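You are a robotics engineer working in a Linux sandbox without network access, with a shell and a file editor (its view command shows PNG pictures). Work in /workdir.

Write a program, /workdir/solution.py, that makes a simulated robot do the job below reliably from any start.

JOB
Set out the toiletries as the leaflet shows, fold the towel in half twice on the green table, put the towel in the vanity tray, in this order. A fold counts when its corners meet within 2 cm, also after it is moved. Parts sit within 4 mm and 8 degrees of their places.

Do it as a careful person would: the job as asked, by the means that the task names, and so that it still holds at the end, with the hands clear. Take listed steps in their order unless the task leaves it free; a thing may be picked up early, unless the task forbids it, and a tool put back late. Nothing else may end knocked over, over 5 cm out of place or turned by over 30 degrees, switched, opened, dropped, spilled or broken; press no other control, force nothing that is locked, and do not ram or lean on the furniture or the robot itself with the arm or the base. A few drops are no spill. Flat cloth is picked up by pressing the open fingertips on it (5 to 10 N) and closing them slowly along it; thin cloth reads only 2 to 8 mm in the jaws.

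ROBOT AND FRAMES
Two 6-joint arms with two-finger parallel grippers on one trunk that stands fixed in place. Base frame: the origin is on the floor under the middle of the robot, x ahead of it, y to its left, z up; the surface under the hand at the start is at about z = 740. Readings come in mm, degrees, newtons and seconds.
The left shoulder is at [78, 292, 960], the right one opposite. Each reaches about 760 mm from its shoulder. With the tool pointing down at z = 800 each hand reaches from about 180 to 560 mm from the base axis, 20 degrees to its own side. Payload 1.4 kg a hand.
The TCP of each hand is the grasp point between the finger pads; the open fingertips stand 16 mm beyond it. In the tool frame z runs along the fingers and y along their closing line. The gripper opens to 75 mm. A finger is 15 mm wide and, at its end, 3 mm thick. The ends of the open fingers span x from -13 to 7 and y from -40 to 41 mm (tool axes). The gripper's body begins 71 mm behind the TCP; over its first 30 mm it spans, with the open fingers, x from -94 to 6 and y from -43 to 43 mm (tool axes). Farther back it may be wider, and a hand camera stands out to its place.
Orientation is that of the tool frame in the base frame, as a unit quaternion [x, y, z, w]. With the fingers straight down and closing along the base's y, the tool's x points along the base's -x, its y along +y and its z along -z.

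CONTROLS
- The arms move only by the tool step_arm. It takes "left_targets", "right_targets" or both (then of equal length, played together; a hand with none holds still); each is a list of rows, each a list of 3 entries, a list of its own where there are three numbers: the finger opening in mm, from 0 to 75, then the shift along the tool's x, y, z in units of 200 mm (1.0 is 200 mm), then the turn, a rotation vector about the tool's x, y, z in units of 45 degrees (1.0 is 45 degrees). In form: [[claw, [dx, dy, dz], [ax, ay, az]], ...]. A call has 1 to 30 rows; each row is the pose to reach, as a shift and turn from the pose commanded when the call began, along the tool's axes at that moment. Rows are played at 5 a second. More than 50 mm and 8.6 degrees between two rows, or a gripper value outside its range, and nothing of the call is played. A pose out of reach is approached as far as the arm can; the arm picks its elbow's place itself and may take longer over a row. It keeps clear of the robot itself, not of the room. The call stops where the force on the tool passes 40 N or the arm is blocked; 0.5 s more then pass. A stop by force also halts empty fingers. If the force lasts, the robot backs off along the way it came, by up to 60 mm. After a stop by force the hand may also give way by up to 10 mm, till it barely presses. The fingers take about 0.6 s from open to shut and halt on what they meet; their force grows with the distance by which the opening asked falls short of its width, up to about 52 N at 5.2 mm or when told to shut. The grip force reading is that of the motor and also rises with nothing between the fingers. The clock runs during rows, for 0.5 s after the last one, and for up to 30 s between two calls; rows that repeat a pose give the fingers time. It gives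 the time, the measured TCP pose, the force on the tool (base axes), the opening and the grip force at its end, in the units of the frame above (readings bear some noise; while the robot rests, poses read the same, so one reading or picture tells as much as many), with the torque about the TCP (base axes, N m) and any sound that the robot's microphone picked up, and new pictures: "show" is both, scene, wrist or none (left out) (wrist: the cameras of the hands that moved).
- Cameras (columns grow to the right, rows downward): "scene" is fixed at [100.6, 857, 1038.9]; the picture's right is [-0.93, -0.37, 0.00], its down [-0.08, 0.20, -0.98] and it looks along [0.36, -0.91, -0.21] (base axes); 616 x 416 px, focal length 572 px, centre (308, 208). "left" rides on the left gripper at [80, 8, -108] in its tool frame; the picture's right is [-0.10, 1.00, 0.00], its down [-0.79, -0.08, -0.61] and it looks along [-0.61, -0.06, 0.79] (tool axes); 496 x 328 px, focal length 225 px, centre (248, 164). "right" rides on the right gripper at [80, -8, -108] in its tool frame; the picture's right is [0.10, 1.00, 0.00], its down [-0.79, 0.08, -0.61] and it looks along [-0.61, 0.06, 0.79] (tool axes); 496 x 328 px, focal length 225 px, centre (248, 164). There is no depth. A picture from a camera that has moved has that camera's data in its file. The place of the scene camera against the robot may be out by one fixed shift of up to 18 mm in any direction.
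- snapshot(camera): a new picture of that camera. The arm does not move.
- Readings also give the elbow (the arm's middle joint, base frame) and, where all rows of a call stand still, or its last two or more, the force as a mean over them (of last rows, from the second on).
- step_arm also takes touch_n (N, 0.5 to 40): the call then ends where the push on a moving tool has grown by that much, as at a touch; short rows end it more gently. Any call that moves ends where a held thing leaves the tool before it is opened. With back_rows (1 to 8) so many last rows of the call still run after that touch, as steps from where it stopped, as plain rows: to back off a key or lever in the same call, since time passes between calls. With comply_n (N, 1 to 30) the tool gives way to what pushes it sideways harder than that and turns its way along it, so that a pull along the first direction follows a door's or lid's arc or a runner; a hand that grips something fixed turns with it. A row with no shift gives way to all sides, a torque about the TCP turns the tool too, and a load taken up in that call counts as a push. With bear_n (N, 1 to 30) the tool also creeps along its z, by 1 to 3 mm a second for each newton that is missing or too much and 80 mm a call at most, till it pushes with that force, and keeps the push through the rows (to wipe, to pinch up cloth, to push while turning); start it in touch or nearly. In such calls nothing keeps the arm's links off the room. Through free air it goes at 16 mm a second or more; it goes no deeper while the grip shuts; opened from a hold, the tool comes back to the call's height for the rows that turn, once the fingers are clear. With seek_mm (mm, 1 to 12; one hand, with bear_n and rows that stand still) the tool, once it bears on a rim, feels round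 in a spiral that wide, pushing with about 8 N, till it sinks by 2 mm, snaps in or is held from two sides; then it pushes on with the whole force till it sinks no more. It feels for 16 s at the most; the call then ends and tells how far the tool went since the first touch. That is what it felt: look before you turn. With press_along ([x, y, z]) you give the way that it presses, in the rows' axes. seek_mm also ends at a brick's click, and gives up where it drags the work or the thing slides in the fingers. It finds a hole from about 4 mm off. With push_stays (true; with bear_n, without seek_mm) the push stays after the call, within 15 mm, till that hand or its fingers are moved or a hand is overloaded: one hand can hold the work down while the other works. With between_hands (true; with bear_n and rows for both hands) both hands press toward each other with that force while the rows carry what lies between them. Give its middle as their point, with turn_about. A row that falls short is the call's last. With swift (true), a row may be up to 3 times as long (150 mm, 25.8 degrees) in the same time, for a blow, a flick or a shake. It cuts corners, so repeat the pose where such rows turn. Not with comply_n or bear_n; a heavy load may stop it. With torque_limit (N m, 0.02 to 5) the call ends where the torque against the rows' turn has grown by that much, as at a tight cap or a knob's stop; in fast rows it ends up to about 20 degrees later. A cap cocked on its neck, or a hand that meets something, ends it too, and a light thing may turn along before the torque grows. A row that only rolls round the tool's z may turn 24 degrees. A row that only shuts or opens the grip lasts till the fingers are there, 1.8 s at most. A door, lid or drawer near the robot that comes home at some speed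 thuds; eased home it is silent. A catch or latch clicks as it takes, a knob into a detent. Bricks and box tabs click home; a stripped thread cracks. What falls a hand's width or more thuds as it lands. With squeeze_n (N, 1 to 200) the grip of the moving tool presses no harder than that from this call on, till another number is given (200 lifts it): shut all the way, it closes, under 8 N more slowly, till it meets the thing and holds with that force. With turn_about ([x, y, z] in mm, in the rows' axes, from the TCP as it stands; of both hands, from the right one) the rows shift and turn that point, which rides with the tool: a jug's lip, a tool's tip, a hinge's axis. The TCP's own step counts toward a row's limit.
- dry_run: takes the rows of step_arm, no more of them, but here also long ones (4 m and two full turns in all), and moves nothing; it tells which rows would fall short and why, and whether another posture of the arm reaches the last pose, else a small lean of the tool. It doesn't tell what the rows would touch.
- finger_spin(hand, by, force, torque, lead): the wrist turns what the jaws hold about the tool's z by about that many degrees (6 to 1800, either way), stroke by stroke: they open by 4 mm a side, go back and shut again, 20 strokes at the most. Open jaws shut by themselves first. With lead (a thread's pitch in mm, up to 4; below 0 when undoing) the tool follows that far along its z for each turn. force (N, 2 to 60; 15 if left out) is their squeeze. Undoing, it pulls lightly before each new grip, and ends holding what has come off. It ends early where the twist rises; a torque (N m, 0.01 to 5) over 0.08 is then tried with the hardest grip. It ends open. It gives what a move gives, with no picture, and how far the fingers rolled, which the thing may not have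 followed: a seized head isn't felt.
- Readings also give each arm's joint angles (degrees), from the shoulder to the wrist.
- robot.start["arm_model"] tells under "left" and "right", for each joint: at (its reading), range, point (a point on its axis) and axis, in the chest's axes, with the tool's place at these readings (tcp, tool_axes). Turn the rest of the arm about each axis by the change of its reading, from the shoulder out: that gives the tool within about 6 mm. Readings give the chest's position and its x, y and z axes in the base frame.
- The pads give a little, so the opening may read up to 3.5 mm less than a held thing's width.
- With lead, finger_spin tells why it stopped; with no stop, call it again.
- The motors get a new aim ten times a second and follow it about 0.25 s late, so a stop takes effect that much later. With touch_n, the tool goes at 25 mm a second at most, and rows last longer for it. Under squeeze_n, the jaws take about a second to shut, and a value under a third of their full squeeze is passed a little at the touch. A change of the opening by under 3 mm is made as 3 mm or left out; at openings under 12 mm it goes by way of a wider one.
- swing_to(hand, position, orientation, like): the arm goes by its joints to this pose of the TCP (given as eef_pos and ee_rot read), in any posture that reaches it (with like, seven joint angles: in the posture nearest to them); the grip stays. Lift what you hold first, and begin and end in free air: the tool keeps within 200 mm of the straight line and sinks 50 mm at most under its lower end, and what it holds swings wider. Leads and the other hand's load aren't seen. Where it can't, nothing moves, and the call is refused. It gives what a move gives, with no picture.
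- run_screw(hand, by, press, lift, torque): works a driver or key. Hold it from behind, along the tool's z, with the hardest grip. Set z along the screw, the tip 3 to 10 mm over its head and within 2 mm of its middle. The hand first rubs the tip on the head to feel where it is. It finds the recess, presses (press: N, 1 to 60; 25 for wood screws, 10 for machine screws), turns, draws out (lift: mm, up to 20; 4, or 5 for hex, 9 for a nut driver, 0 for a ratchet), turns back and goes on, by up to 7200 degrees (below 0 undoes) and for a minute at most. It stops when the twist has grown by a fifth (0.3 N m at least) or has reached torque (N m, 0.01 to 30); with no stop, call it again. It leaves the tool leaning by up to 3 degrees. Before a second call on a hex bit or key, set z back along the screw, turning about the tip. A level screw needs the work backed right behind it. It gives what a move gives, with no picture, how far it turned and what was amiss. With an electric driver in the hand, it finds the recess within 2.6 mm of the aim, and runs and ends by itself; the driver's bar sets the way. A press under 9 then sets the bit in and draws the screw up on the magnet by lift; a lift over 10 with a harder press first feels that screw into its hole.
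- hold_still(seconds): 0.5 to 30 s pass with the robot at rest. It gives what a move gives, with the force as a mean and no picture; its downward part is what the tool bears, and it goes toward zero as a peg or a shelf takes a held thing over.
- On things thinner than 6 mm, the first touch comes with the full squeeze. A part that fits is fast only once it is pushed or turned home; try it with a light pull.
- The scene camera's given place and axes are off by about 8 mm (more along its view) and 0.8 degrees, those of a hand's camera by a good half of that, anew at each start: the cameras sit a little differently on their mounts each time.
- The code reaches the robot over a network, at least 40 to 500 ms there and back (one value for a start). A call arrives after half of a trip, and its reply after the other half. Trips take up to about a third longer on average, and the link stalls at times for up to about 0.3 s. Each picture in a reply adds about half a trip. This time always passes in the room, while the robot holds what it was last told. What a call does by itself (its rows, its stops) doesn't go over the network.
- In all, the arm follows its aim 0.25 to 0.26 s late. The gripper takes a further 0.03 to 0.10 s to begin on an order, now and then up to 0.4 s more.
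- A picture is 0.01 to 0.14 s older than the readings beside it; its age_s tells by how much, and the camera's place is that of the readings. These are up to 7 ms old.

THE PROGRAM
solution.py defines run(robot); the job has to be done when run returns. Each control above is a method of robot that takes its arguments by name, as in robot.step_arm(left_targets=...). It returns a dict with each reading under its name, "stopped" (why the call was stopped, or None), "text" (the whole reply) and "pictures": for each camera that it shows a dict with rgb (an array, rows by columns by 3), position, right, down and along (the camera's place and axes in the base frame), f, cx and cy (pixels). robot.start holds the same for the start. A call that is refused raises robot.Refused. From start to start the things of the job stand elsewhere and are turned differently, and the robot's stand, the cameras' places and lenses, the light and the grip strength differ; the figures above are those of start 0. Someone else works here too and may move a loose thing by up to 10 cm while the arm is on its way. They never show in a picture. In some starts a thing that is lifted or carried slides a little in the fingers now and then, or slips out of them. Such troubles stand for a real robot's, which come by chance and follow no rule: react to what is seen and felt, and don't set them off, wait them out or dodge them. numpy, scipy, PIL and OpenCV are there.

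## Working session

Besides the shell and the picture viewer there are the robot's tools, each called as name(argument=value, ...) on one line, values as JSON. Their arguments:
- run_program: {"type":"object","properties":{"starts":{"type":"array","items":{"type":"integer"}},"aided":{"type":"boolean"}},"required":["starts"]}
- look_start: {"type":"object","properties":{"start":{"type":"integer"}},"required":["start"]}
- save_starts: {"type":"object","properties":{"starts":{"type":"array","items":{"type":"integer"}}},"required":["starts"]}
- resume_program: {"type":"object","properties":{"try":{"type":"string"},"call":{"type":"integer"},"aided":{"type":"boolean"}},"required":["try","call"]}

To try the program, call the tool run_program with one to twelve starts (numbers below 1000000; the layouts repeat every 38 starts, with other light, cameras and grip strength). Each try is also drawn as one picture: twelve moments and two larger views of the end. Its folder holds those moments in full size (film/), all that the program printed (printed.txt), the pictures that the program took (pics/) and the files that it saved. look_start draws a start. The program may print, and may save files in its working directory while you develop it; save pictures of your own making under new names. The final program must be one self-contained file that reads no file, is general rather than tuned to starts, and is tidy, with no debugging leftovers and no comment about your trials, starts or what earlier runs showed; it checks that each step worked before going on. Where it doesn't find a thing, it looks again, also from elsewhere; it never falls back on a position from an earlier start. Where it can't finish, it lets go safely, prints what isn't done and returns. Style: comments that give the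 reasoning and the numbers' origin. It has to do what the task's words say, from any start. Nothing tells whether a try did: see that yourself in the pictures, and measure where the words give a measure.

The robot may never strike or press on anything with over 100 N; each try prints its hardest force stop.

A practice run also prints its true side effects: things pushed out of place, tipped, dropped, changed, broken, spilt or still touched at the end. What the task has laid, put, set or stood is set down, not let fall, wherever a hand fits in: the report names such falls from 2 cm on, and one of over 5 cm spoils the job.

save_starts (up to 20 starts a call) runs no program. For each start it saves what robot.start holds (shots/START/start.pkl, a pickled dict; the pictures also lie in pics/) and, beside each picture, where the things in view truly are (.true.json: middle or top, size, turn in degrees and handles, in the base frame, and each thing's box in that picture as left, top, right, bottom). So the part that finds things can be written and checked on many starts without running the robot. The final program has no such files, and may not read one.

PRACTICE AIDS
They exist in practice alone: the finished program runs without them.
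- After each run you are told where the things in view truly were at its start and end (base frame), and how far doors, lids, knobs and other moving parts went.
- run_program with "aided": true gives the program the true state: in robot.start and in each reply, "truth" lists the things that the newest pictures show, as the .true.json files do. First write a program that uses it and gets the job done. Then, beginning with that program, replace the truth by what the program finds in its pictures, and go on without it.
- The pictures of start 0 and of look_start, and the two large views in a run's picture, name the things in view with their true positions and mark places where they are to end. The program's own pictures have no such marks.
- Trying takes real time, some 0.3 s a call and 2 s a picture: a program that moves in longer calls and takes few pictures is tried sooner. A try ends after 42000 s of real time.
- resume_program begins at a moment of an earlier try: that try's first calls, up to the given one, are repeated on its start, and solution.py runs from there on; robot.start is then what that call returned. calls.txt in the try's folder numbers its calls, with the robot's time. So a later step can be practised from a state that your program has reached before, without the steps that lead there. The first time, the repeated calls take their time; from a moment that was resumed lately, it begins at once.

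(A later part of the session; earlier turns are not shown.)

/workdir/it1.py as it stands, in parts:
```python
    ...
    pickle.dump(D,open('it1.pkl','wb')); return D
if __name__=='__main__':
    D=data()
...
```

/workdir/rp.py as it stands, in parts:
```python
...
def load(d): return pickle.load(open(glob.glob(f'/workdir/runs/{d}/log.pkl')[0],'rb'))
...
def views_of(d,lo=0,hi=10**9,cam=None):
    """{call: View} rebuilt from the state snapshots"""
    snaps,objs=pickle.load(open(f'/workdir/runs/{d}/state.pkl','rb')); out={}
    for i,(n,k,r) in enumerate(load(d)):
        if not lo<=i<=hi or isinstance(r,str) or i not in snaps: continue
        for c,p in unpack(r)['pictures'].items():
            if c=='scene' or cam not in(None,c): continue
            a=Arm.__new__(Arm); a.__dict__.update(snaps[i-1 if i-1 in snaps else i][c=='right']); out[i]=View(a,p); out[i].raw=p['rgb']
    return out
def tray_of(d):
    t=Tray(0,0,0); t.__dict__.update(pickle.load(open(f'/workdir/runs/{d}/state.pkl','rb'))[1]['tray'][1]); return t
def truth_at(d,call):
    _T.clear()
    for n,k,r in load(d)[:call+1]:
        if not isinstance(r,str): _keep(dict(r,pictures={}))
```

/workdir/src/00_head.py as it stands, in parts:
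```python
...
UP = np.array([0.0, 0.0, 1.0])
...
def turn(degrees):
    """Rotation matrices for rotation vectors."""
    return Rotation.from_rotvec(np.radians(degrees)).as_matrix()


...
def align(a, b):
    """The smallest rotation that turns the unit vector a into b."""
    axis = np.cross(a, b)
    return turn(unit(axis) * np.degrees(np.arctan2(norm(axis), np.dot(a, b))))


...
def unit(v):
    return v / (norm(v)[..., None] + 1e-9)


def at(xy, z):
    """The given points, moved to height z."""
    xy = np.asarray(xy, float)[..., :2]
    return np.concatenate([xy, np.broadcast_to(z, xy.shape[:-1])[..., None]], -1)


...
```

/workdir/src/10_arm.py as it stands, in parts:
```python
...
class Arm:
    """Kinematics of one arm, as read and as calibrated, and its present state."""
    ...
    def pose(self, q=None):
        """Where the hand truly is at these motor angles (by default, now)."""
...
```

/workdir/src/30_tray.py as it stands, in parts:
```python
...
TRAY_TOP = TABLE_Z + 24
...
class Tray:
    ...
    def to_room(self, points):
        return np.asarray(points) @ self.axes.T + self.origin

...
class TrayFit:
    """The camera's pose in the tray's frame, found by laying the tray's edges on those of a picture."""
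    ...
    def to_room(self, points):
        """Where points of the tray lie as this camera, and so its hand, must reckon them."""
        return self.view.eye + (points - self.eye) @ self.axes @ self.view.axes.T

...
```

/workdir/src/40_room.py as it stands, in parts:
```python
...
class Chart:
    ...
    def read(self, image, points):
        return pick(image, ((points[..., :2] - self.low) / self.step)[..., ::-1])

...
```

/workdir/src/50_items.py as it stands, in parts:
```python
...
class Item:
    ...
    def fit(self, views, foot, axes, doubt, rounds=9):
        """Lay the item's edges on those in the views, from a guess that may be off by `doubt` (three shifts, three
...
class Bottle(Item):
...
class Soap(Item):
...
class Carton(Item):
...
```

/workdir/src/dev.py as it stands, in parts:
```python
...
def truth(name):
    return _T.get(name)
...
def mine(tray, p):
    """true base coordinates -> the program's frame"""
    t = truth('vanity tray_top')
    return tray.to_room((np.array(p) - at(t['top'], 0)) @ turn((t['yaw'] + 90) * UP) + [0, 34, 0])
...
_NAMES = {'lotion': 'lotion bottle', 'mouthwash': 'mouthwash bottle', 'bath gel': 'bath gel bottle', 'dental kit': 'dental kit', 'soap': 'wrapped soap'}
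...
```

```bash
cd /workdir && grep "TROUBLE\|STOPPED" runs/01[4-7]_*/notes.txt | cut -c1-200 | head -20; grep -h "rest\|aim same\|placed\|gripped" runs/017_start3/notes.txt | cut -c1-250 | sed -n 6,30p
```

```text
runs/014_start20/notes.txt:[167] STOPPED stopped in row 13 (left hand): the held thing left the tool; the commanded pose is now the measured one
runs/016_start44/notes.txt:[63] STOPPED stopped in row 12 (left hand): the held thing left the tool; the commanded pose is now the measured one
runs/016_start58/notes.txt:[52] STOPPED stopped in row 12 (left hand): the held thing left the tool; the commanded pose is now the measured one
runs/016_start58/notes.txt:[70] STOPPED stopped in row 13 (left hand): the held thing left the tool; the commanded pose is now the measured one
runs/016_start61/notes.txt:[56] STOPPED stopped in row 9 (left hand): the held thing left the tool; the commanded pose is now the measured one
runs/016_start61/notes.txt:[177] STOPPED stopped in row 11 (left hand): the held thing left the tool; the commanded pose is now the measured one
runs/016_start69/notes.txt:[142] STOPPED stopped in row 11 (left hand): the held thing left the tool; the commanded pose is now the measured one
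runs/017_start17/notes.txt:[181] TROUBLE the soap was not gripped
runs/017_start2/notes.txt:[148] TROUBLE the soap was not gripped
runs/017_start9/notes.txt:[214] TROUBLE the soap does not go into its well
[43] rest lotion 0.41 [0.44 0.89] [409.4 121.6 740.6] off truth [2.5 4.2 0.6 0.  0. ]
[46] rest lotion 0.36 [0.48 0.67] [408.9 123.5 742. ] off truth [2.  6.1 2.  0.  0. ]
[46] rest lotion 0.35 [0.39 0.82] [409.1 121.9 740.5] off truth [2.2 4.5 0.5 0.  0. ]
[48] gripped lotion 29.20 30.00 hand off [-1.76  0.52  0.93]
[51] aim same 0.34 [-0.94  0.33  1.83] slid 0.36 [-1.75  0.41  2.48] [ 0.49 -1.12] tray 52 20 True [-2.12  3.52  3.49] off truth [ 3.4 -1.4 -0.6  0.   0. ]
[59] aim same 0.31 [-2.15 -0.33  1.12] slid 0.28 [-3.48 -1.18 -2.74] [12.    4.44] tray 48 14 False [-1.8   0.19  0.19] off truth [ 4.1 -0.4 -0.1  0.   0. ]
[61] aim same 0.29 [-3.27  0.07  1.11] slid 0.33 [-4.74 -0.1   1.39] [3.62 0.37] tray 53 13 False [-0.44  0.05  2.7 ] off truth [ 3.2 -0.9 -0.4  0.   3. ]
[72] placed lotion 0.28 [0.3  0.89] [-1.26 -0.03  0.18] truth [-1. -0.  2. -0. -0.]
[76] rest mouthwash 0.45 [0.48 0.89] [ 447.7 -351.3  739.9] off truth [-0.2 -0.9 -0.1  0.   0. ]
[80] rest mouthwash 0.44 [0.52 0.78] [ 449.3 -351.   739.8] off truth [ 1.4 -0.6 -0.2  0.   0. ]
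[80] rest mouthwash 0.45 [0.49 0.88] [ 448.2 -350.9  740.2] off truth [ 0.3 -0.5  0.2  0.   0. ]
[82] gripped mouthwash 29.20 30.00 hand off [-0.06 -0.11  0.18]
[85] aim same 0.29 [ 0.75 -0.6  -0.33] slid 0.32 [ 4.1  -0.07 -1.96] [-14.27  -0.08] tray 71 17 False [-1.74  1.19  1.44] off truth [ 2.9 -0.2  0.5  0.   1. ]
[96] placed mouthwash 0.32 [0.38 0.77] [2.11 1.04 0.7 ] truth [-1.  1.  2. -0. -0.]
[100] rest bath gel 0.44 [0.48 0.89] [532.   91.5 740.5] off truth [4.  3.6 0.5 0.  0. ]
[102] rest bath gel 0.46 [0.5  0.89] [530.7  92.5 741.6] off truth [2.7 4.5 1.6 0.  0. ]
[102] rest bath gel 0.44 [0.48 0.88] [531.5  91.7 741.2] off truth [3.5 3.7 1.2 0.  0. ]
[104] gripped bath gel 28.90 30.00 hand off [0.63 0.51 0.55]
[107] aim same 0.46 [-1.88  0.16  1.4 ] slid 0.47 [-3.04  0.41  1.86] [ 0.88 -0.19] tray 53 7 False [ 0.02 -0.07  0.64] off truth [ 3.2 -0.1  0.2  0.   1. ]
[116] placed bath gel 0.41 [0.45 0.89] [3.49 0.14 0.74] truth [-1.  1.  2. -0. -0.]
[120] rest dental kit 0.50 [0.54 0.89] [ 388.4 -206.6  739.9] off truth [ 0.1  0.1 -0.1 -0.   0. ]
[124] rest dental kit 0.52 [0.56 0.89] [ 388.8 -205.9  739.8] off truth [ 0.6  0.8 -0.2  0.6  0. ]
[124] rest dental kit 0.55 [0.57 0.94] [ 388.6 -206.2  739.9] off truth [ 0.4  0.5 -0.1  0.3  0. ]
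[126] gripped dental kit 33.80 34.00 hand off [-1.2   0.38 -2.71]
[129] aim same 0.51 [-0.02  0.07 -0.44] slid 0.53 [-6.61  0.03 -5.58] [10.71  0.2 ] tray 69 4 False [ 0.02 -0.5   0.77] off truth [ 0.4  0.2 -0.3  0.8  1. ]
```

```bash
cd /workdir && cat > it4.py <<'E'
from rp import *
import rp,re,os
def items(): return {i.name:i for i in [Bottle("lotion", 110, 16), Bottle("mouthwash", 60, 16), Bottle("bath gel", 10, 16),Carton("dental kit", -40, 16), Soap("soap", -100, 6)]}
def cases(run='017'):
  for d in sorted(os.listdir('runs')):
    if not d.startswith(run): continue
    N=[(int(l[1:l.index(']')]),l[l.index(']')+2:]) for l in open(f'runs/{d}/notes.txt') if l.startswith('[')]
    tray=tray_of(d); S=pickle.load(open(f'runs/{d}/state.pkl','rb'))[0]; V=None
    for k,(c,l) in enumerate(N):
        if not l.startswith('gripped') or not N[k+1][1].startswith('aim'): continue
        V=V or views_of(d,30)
        it=[i for n,i in items().items() if l.startswith('gripped '+n)][0]
        a,b,e=N[k-3][0],N[k-2][0],N[k+1][0]
        truth_at(d,a); t=truth(rp._NAMES[it.name]); it.foot=mine(tray,t['centre'])-it.height/2*UP; it.axes=turn((t['yaw']-90)*UP)
        arm=Arm.__new__(Arm); arm.__dict__.update(S[c-1][V[a].arm.name=='right']); arm.read(load(d)[c][2])
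        truth_at(d,e); t=truth(rp._NAMES[it.name]); true=mine(tray,t['centre'])-tray.to_room(at(it.seat,TRAY_TOP))
        yield d,it,tray,V[a],V[b],arm.pose(),V[e],true,t['tilt']
if __name__=='__main__':
  out=[]
  for d,it,tray,va,vb,(p,R),ve,true,tilt in cases():
    pe,Re=ve.arm.pose(ve.q); F=np.array([np.cross(Re[:,1],UP),Re[:,1],UP])
    def held(foot,axes):
        foot, axes = (foot - p) @ R, R.T @ axes
        across = unit(np.array([0, 1, 0]) - axes[1, 2] * axes[:, 2]) if it.round else axes @ np.round(axes[1])
        axes, h = align(across, [0, 1, 0]) @ axes, (foot + it.hold * axes[:, 2]) * [1, 0, 1]
        f=h - it.hold * axes[:, 2]; return pe+Re@f,Re@axes
    A=held(*it.fit([va,vb],it.foot,it.axes,np.array([3,3,.3,0,0,4]))[1:])
    B=held(*it.fit([va,vb],it.foot,it.axes,np.array([4,4,3,0,0,4]),12)[1:])
    C=it.fit([ve],*B,np.array([.6,.6,.4,.5,.5,.5]))[1:]
    D=it.fit([ve],*B,np.array([2,2,2,.5,.5,.5]),12)[1:]
    T=held(it.foot,it.axes)
    m0=tray.to_room(at(it.seat,TRAY_TOP)); m1=TrayFit(ve,tray,(8,6,4,2.5,2),trust=.4).to_room(at(it.seat,TRAY_TOP)); m2=TrayFit(ve,tray,(8,6,4,2.5,2),trust=1.2).to_room(at(it.seat,TRAY_TOP))
    E=np.array([[F@(f+it.height/2*a[:,2]-m-true) for f,a in (A,B,C,D,T)] for m in (m0,m1,m2)])
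    out.append((d,it.name,np.degrees(np.arccos(-Re[2,2])),E)); print(d,it.name[:4],int(out[-1][2]),tilt,E[0,:,0].round(1),E[1,:,0].round(1),E[1,:,2].round(1),flush=True)
  pickle.dump(out,open('it4.pkl','wb'))
  for kind in ('lo mo ba','de','so'):
    E=np.array([o[3] for o in out if o[1][:2] in kind]); print(kind,len(E))
    for ax in range(3): print(' ',ax,E[...,ax].mean(0).round(1).tolist(),E[...,ax].std(0).round(1).tolist())
E
time python3 it4.py | tail -62
```

```text
017_start0 bath 0 1 [5.2 5.  4.9 5.2 5.7] [0.7 0.5 0.5 0.7 1.2] [0.3 0.6 0.5 0.  0.1]
017_start0 dent 10 0 [ 0.   0.1  0.2  0.5 -0.8] [ 0.7  0.8  0.9  1.2 -0.1] [-0.3 -0.4 -0.5 -0.9 -0.3]
017_start0 soap 14 0 [-0.2 -0.2 -0.3 -1.1 -1. ] [-0.4 -0.4 -0.5 -1.2 -1.2] [ 0.   0.   0.   0.9 -0.1]
017_start1 loti 45 1 [7.8 9.  9.5 9.7 7.2] [7.9 9.2 9.7 9.9 7.4] [2.5 7.1 6.9 6.8 2.4]
017_start1 mout 35 1 [3.3 1.4 2.  2.3 1.1] [3.3 1.5 2.1 2.4 1.1] [-1.7  0.2 -0.  -0.1 -2.4]
017_start1 bath 26 0 [-0.5 -0.9 -0.5  1.8  1.1] [-0.  -0.5 -0.   2.3  1.5] [ 1.2  1.5  1.3 -0.5  0.8]
017_start1 dent 16 2 [ 0.6 -0.1  0.3  0.6  0.5] [1.5 0.8 1.2 1.5 1.4] [-0.9  0.1  0.  -0.3 -1.1]
017_start1 soap 15 0 [-1.2 -0.1 -0.7 -1.3  1.2] [-0.9  0.2 -0.5 -1.   1.4] [ 0.8 -0.6 -0.2  0.3  1.4]
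017_start12 loti 19 1 [ 0.  -0.   0.  -0.1 -2.5] [ 2.5  2.4  2.5  2.4 -0.1] [-0.7 -0.6 -0.5 -0.5 -0.8]
017_start12 mout 19 1 [0.8 0.3 1.3 1.7 1.1] [1.7 1.1 2.1 2.6 1.9] [-0.4 -0.1 -0.1 -0.4 -0.6]
017_start12 bath 1 0 [0.5 0.1 0.1 0.2 0.4] [0.8 0.4 0.4 0.6 0.7] [-0.2  0.5  0.3 -0.  -0.4]
017_start12 dent 0 0 [-0.7 -0.6 -0.1  0.3 -0.7] [0.5 0.5 1.1 1.5 0.5] [-0.5 -0.7 -0.8 -1.3 -0.5]
017_start12 soap 9 8 [-0.7 -0.6 -0.4 -1.3 -0.3] [-0.7 -0.6 -0.4 -1.2 -0.3] [-0.4 -0.6  0.1  0.9 -0.2]
017_start17 loti 15 1 [ 3.   1.3  1.8  2.1 -0.1] [ 1.9  0.2  0.8  1.  -1.2] [-1.8  0.4  0.4  0.1 -2.9]
017_start17 mout 1 1 [-0.6 -1.  -0.5  0.8 -1.4] [ 0.1 -0.3  0.1  1.4 -0.7] [ 0.5  1.4  1.  -1.5  0.4]
017_start17 bath 19 0 [4.5 2.3 1.6 2.3 0.5] [ 2.6  0.4 -0.3  0.3 -1.4] [-2.5  1.2  0.2 -0.5 -2.5]
017_start17 dent 0 2 [ 0.3  0.1  0.1  1.7 -0.6] [ 0.4  0.2  0.1  1.8 -0.6] [ 0.9  1.4  0.8 -2.2  0.7]
017_start18 loti 24 0 [ 0.1 -1.1  0.3  1.  -1.3] [ 1.3  0.1  1.5  2.2 -0.1] [-0.5  0.7  0.4 -0.1 -1.8]
017_start18 mout 15 0 [-0.2 -0.8 -0.7  0.3 -0.9] [1.1 0.5 0.6 1.6 0.4] [-1.  -0.3 -0.3 -1.5 -1.4]
017_start18 bath 6 1 [ 0.9  0.7  0.4  0.3 -0.5] [1.6 1.4 1.1 1.  0.1] [-0.6 -0.3 -0.3 -0.2 -0.9]
017_start18 dent 0 1 [-0.5 -0.7 -0.7 -0.2 -0.6] [0.4 0.1 0.2 0.7 0.2] [ 0.3  0.6  0.4 -0.6  0.1]
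017_start18 soap 10 0 [ 0.1 -0.1 -0.3 -0.6 -0.2] [-0.1 -0.3 -0.6 -0.8 -0.5] [-0.2  0.2  0.5  0.7 -0.2]
017_start2 loti 1 1 [1.  1.1 1.5 1.4 0.2] [ 0.2  0.4  0.8  0.6 -0.6] [-0.9 -1.2 -0.9 -0.6 -0.8]
017_start2 mout 1 1 [4.4 0.6 0.3 0.3 0.3] [4.2 0.5 0.2 0.2 0.1] [-3.2 -0.  -0.1 -0.1 -3.1]
017_start2 bath 4 0 [3.8 3.4 0.5 1.7 0.4] [ 3.3  2.9 -0.1  1.2 -0.1] [ 3.3  3.9  2.8 -0.1  2.9]
017_start2 dent 0 1 [ 0.2 -0.   0.6  1.6 -0.8] [ 0.4  0.1  0.8  1.8 -0.7] [ 1.1  1.5  0.3 -1.5  0.9]
017_start27 loti 24 0 [ 1.3  0.5  0.6  0.6 -0.4] [2.8 2.  2.1 2.  1.1] [-0.2  0.6  0.9  0.9 -1.4]
017_start27 mout 20 1 [2.1 1.  1.6 1.5 0.1] [ 1.8  0.6  1.3  1.2 -0.3] [-1.4 -0.3  0.2  0.3 -2. ]
017_start27 bath 28 1 [ 4.3  1.6  1.3  1.4 -0.1] [ 3.5  0.8  0.5  0.7 -0.8] [-0.8  1.7  1.2  1.1 -1.5]
017_start27 dent 1 1 [ 0.2 -0.3  0.1  0.6  0.4] [1.3 0.9 1.3 1.8 1.6] [-0.7  0.1 -0.2 -1.  -1.2]
017_start27 soap 15 0 [ 0.1 -0.6  0.   0.7  0.5] [ 0.  -0.7 -0.   0.7  0.4] [-0.1  1.4  0.5 -0.1 -0.2]
017_start3 loti 35 0 [ 1.4 -1.3 -1.2 -1.3 -3.4] [ 3.5  0.9  0.9  0.9 -1.3] [-2.4  0.8  0.9  0.9 -3. ]
017_start3 mout 25 1 [0.5 0.5 1.  2.6 0.1] [2.2 2.3 2.8 4.4 1.8] [ 0.8  0.6  0.9 -0.7  0.7]
017_start3 bath 33 1 [ 4.5  2.2  2.1  2.  -0.6] [ 4.5  2.2  2.   2.  -0.6] [-1.1  0.7  0.7  0.7 -2.3]
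017_start3 dent 5 1 [0.5 0.6 0.4 0.9 0.1] [0.5 0.6 0.3 0.9 0.1] [ 0.1 -0.  -0.3 -1.   0.2]
017_start3 soap 10 1 [-0.5 -0.8 -0.2  0.6 -0.3] [-0.7 -1.  -0.4  0.4 -0.5] [ 0.7  1.1  0.9 -0.4  0.6]
017_start33 loti 10 1 [ 1.6 -0.4  0.1  0.3 -0.8] [ 2.3  0.3  0.7  0.9 -0.1] [-2.2  0.2  0.1 -0.1 -3.3]
017_start33 mout 1 1 [-0.  -1.4 -1.2 -0.5 -0.2] [ 1.  -0.4 -0.2  0.5  0.8] [-1.   1.6  1.1  0.1 -1.6]
017_start33 bath 10 1 [2.6 0.6 1.6 1.6 0.5] [2.8 0.8 1.8 1.8 0.7] [-6.8 -1.5 -1.2 -1.1 -6.8]
017_start33 dent 9 1 [3.7 3.4 2.2 1.3 1.4] [4.1 3.8 2.6 1.8 1.8] [-2.1 -1.7 -2.2 -1.3 -2.4]
017_start33 soap 14 0 [ 0.1  0.2  0.2 -0.1 -0.8] [-0.6 -0.5 -0.5 -0.8 -1.5] [0.3 0.2 0.5 0.8 0.3]
017_start34 loti 44 1 [3.9 1.5 0.9 0.5 1.6] [3.8 1.4 0.7 0.4 1.5] [ 0.4  2.1  1.6  1.6 -0.7]
017_start34 mout 40 1 [ 1.9  1.8  1.3  1.2 -0.6] [ 1.7  1.6  1.1  1.  -0.8] [1.  1.  0.9 1.  0.8]
017_start34 bath 35 1 [ 1.1  0.4  1.4  1.8 -0.4] [ 0.3 -0.4  0.7  1.  -1.2] [1.1 1.6 1.1 1.  0.1]
017_start34 dent 40 0 [ 0.5  0.2  0.3  0.3 -1.1] [ 0.8  0.6  0.6  0.6 -0.8] [ 0.2  0.3  0.5  0.5 -0.4]
017_start34 soap 39 0 [2.  2.9 2.5 1.7 0.2] [ 1.7  2.6  2.2  1.4 -0. ] [-0.7 -1.1 -0.7 -0.5 -0.1]
017_start9 loti 0 0 [ 0.8 -0.5 -1.1  0.2 -0.5] [ 1.3  0.  -0.6  0.7 -0. ] [1.3 3.7 2.8 0.3 0.5]
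017_start9 mout 4 1 [ 2.   0.3  0.1  0.7 -0.8] [ 2.2  0.4  0.2  0.9 -0.7] [-1.6  1.2  0.6 -0.3 -2.3]
017_start9 bath 1 0 [ 2.7 -0.1  0.4  0.4 -1.2] [ 2.8  0.1  0.5  0.5 -1.1] [-4.1  0.5  0.5  0.5 -4.4]
017_start9 dent 0 2 [1.8 1.5 1.3 1.2 1.9] [2.1 1.7 1.5 1.4 2.1] [-0.8 -0.3 -0.4 -0.3 -1. ]
lo mo ba 33
  0 [[2.4, 1.2, 1.3, 1.5, 0.1], [2.4, 1.2, 1.3, 1.6, 0.1], [2.2, 1.1, 1.1, 1.4, -0.0]] [[2.2, 2.3, 2.2, 1.9, 2.1], [1.7, 1.8, 1.8, 1.7, 1.8], [1.8, 2.0, 1.9, 1.8, 2.0]]
  1 [[-0.3, -0.3, -0.2, -0.1, -0.3], [-0.9, -0.9, -0.7, -0.7, -0.9], [-0.8, -0.8, -0.6, -0.6, -0.8]] [[2.7, 2.7, 2.6, 2.6, 2.7], [1.5, 1.5, 1.5, 1.5, 1.5], [2.2, 2.2, 2.1, 2.1, 2.2]]
  2 [[0.0, 1.7, 1.5, 1.0, -0.5], [-0.7, 1.0, 0.8, 0.2, -1.2], [-0.2, 1.5, 1.3, 0.8, -0.6]] [[2.2, 1.8, 1.7, 1.7, 2.2], [1.9, 1.6, 1.4, 1.4, 1.9], [2.0, 1.6, 1.5, 1.5, 2.0]]
de 11
  0 [[0.6, 0.4, 0.4, 0.8, -0.0], [1.1, 0.9, 1.0, 1.4, 0.5], [0.9, 0.7, 0.7, 1.1, 0.3]] [[1.2, 1.1, 0.7, 0.6, 1.0], [1.1, 1.0, 0.7, 0.4, 1.0], [1.1, 1.1, 0.7, 0.4, 1.1]]
  1 [[-0.3, -0.3, -0.7, -0.6, -0.3], [0.1, 0.1, -0.3, -0.2, 0.1], [0.1, 0.1, -0.3, -0.2, 0.1]] [[0.8, 0.8, 0.8, 0.6, 0.8], [0.6, 0.6, 0.4, 0.3, 0.6], [0.7, 0.7, 0.5, 0.3, 0.7]]
  2 [[-0.3, 0.0, -0.3, -1.0, -0.5], [-0.3, 0.1, -0.2, -0.9, -0.4], [-0.1, 0.3, -0.1, -0.7, -0.3]] [[1.0, 1.0, 1.0, 0.9, 1.1], [0.9, 0.9, 0.8, 0.7, 0.9], [0.8, 0.8, 0.7, 0.7, 0.8]]
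so 8
  0 [[-0.0, 0.1, 0.1, -0.2, -0.1], [-0.2, -0.1, -0.1, -0.3, -0.3], [-0.1, 0.1, 0.1, -0.2, -0.1]] [[0.9, 1.1, 0.9, 1.0, 0.7], [0.8, 1.1, 0.9, 0.9, 0.9], [0.9, 1.1, 1.0, 1.0, 0.8]]
  1 [[-0.6, -0.6, -0.6, -0.6, -0.6], [-0.1, -0.1, 0.0, -0.0, -0.1], [-0.1, -0.1, -0.0, -0.0, -0.1]] [[0.7, 0.7, 0.7, 0.7, 0.7], [0.4, 0.4, 0.3, 0.3, 0.4], [0.4, 0.4, 0.3, 0.3, 0.4]]
  2 [[-0.4, -0.4, -0.2, -0.1, -0.2], [0.1, 0.1, 0.2, 0.3, 0.2], [0.0, 0.0, 0.2, 0.3, 0.2]] [[0.3, 0.9, 0.6, 0.6, 0.4], [0.5, 0.8, 0.5, 0.5, 0.5], [0.5, 0.8, 0.5, 0.5, 0.5]]
real	0m17.481s
user	0m16.839s
sys	0m0.475s
```

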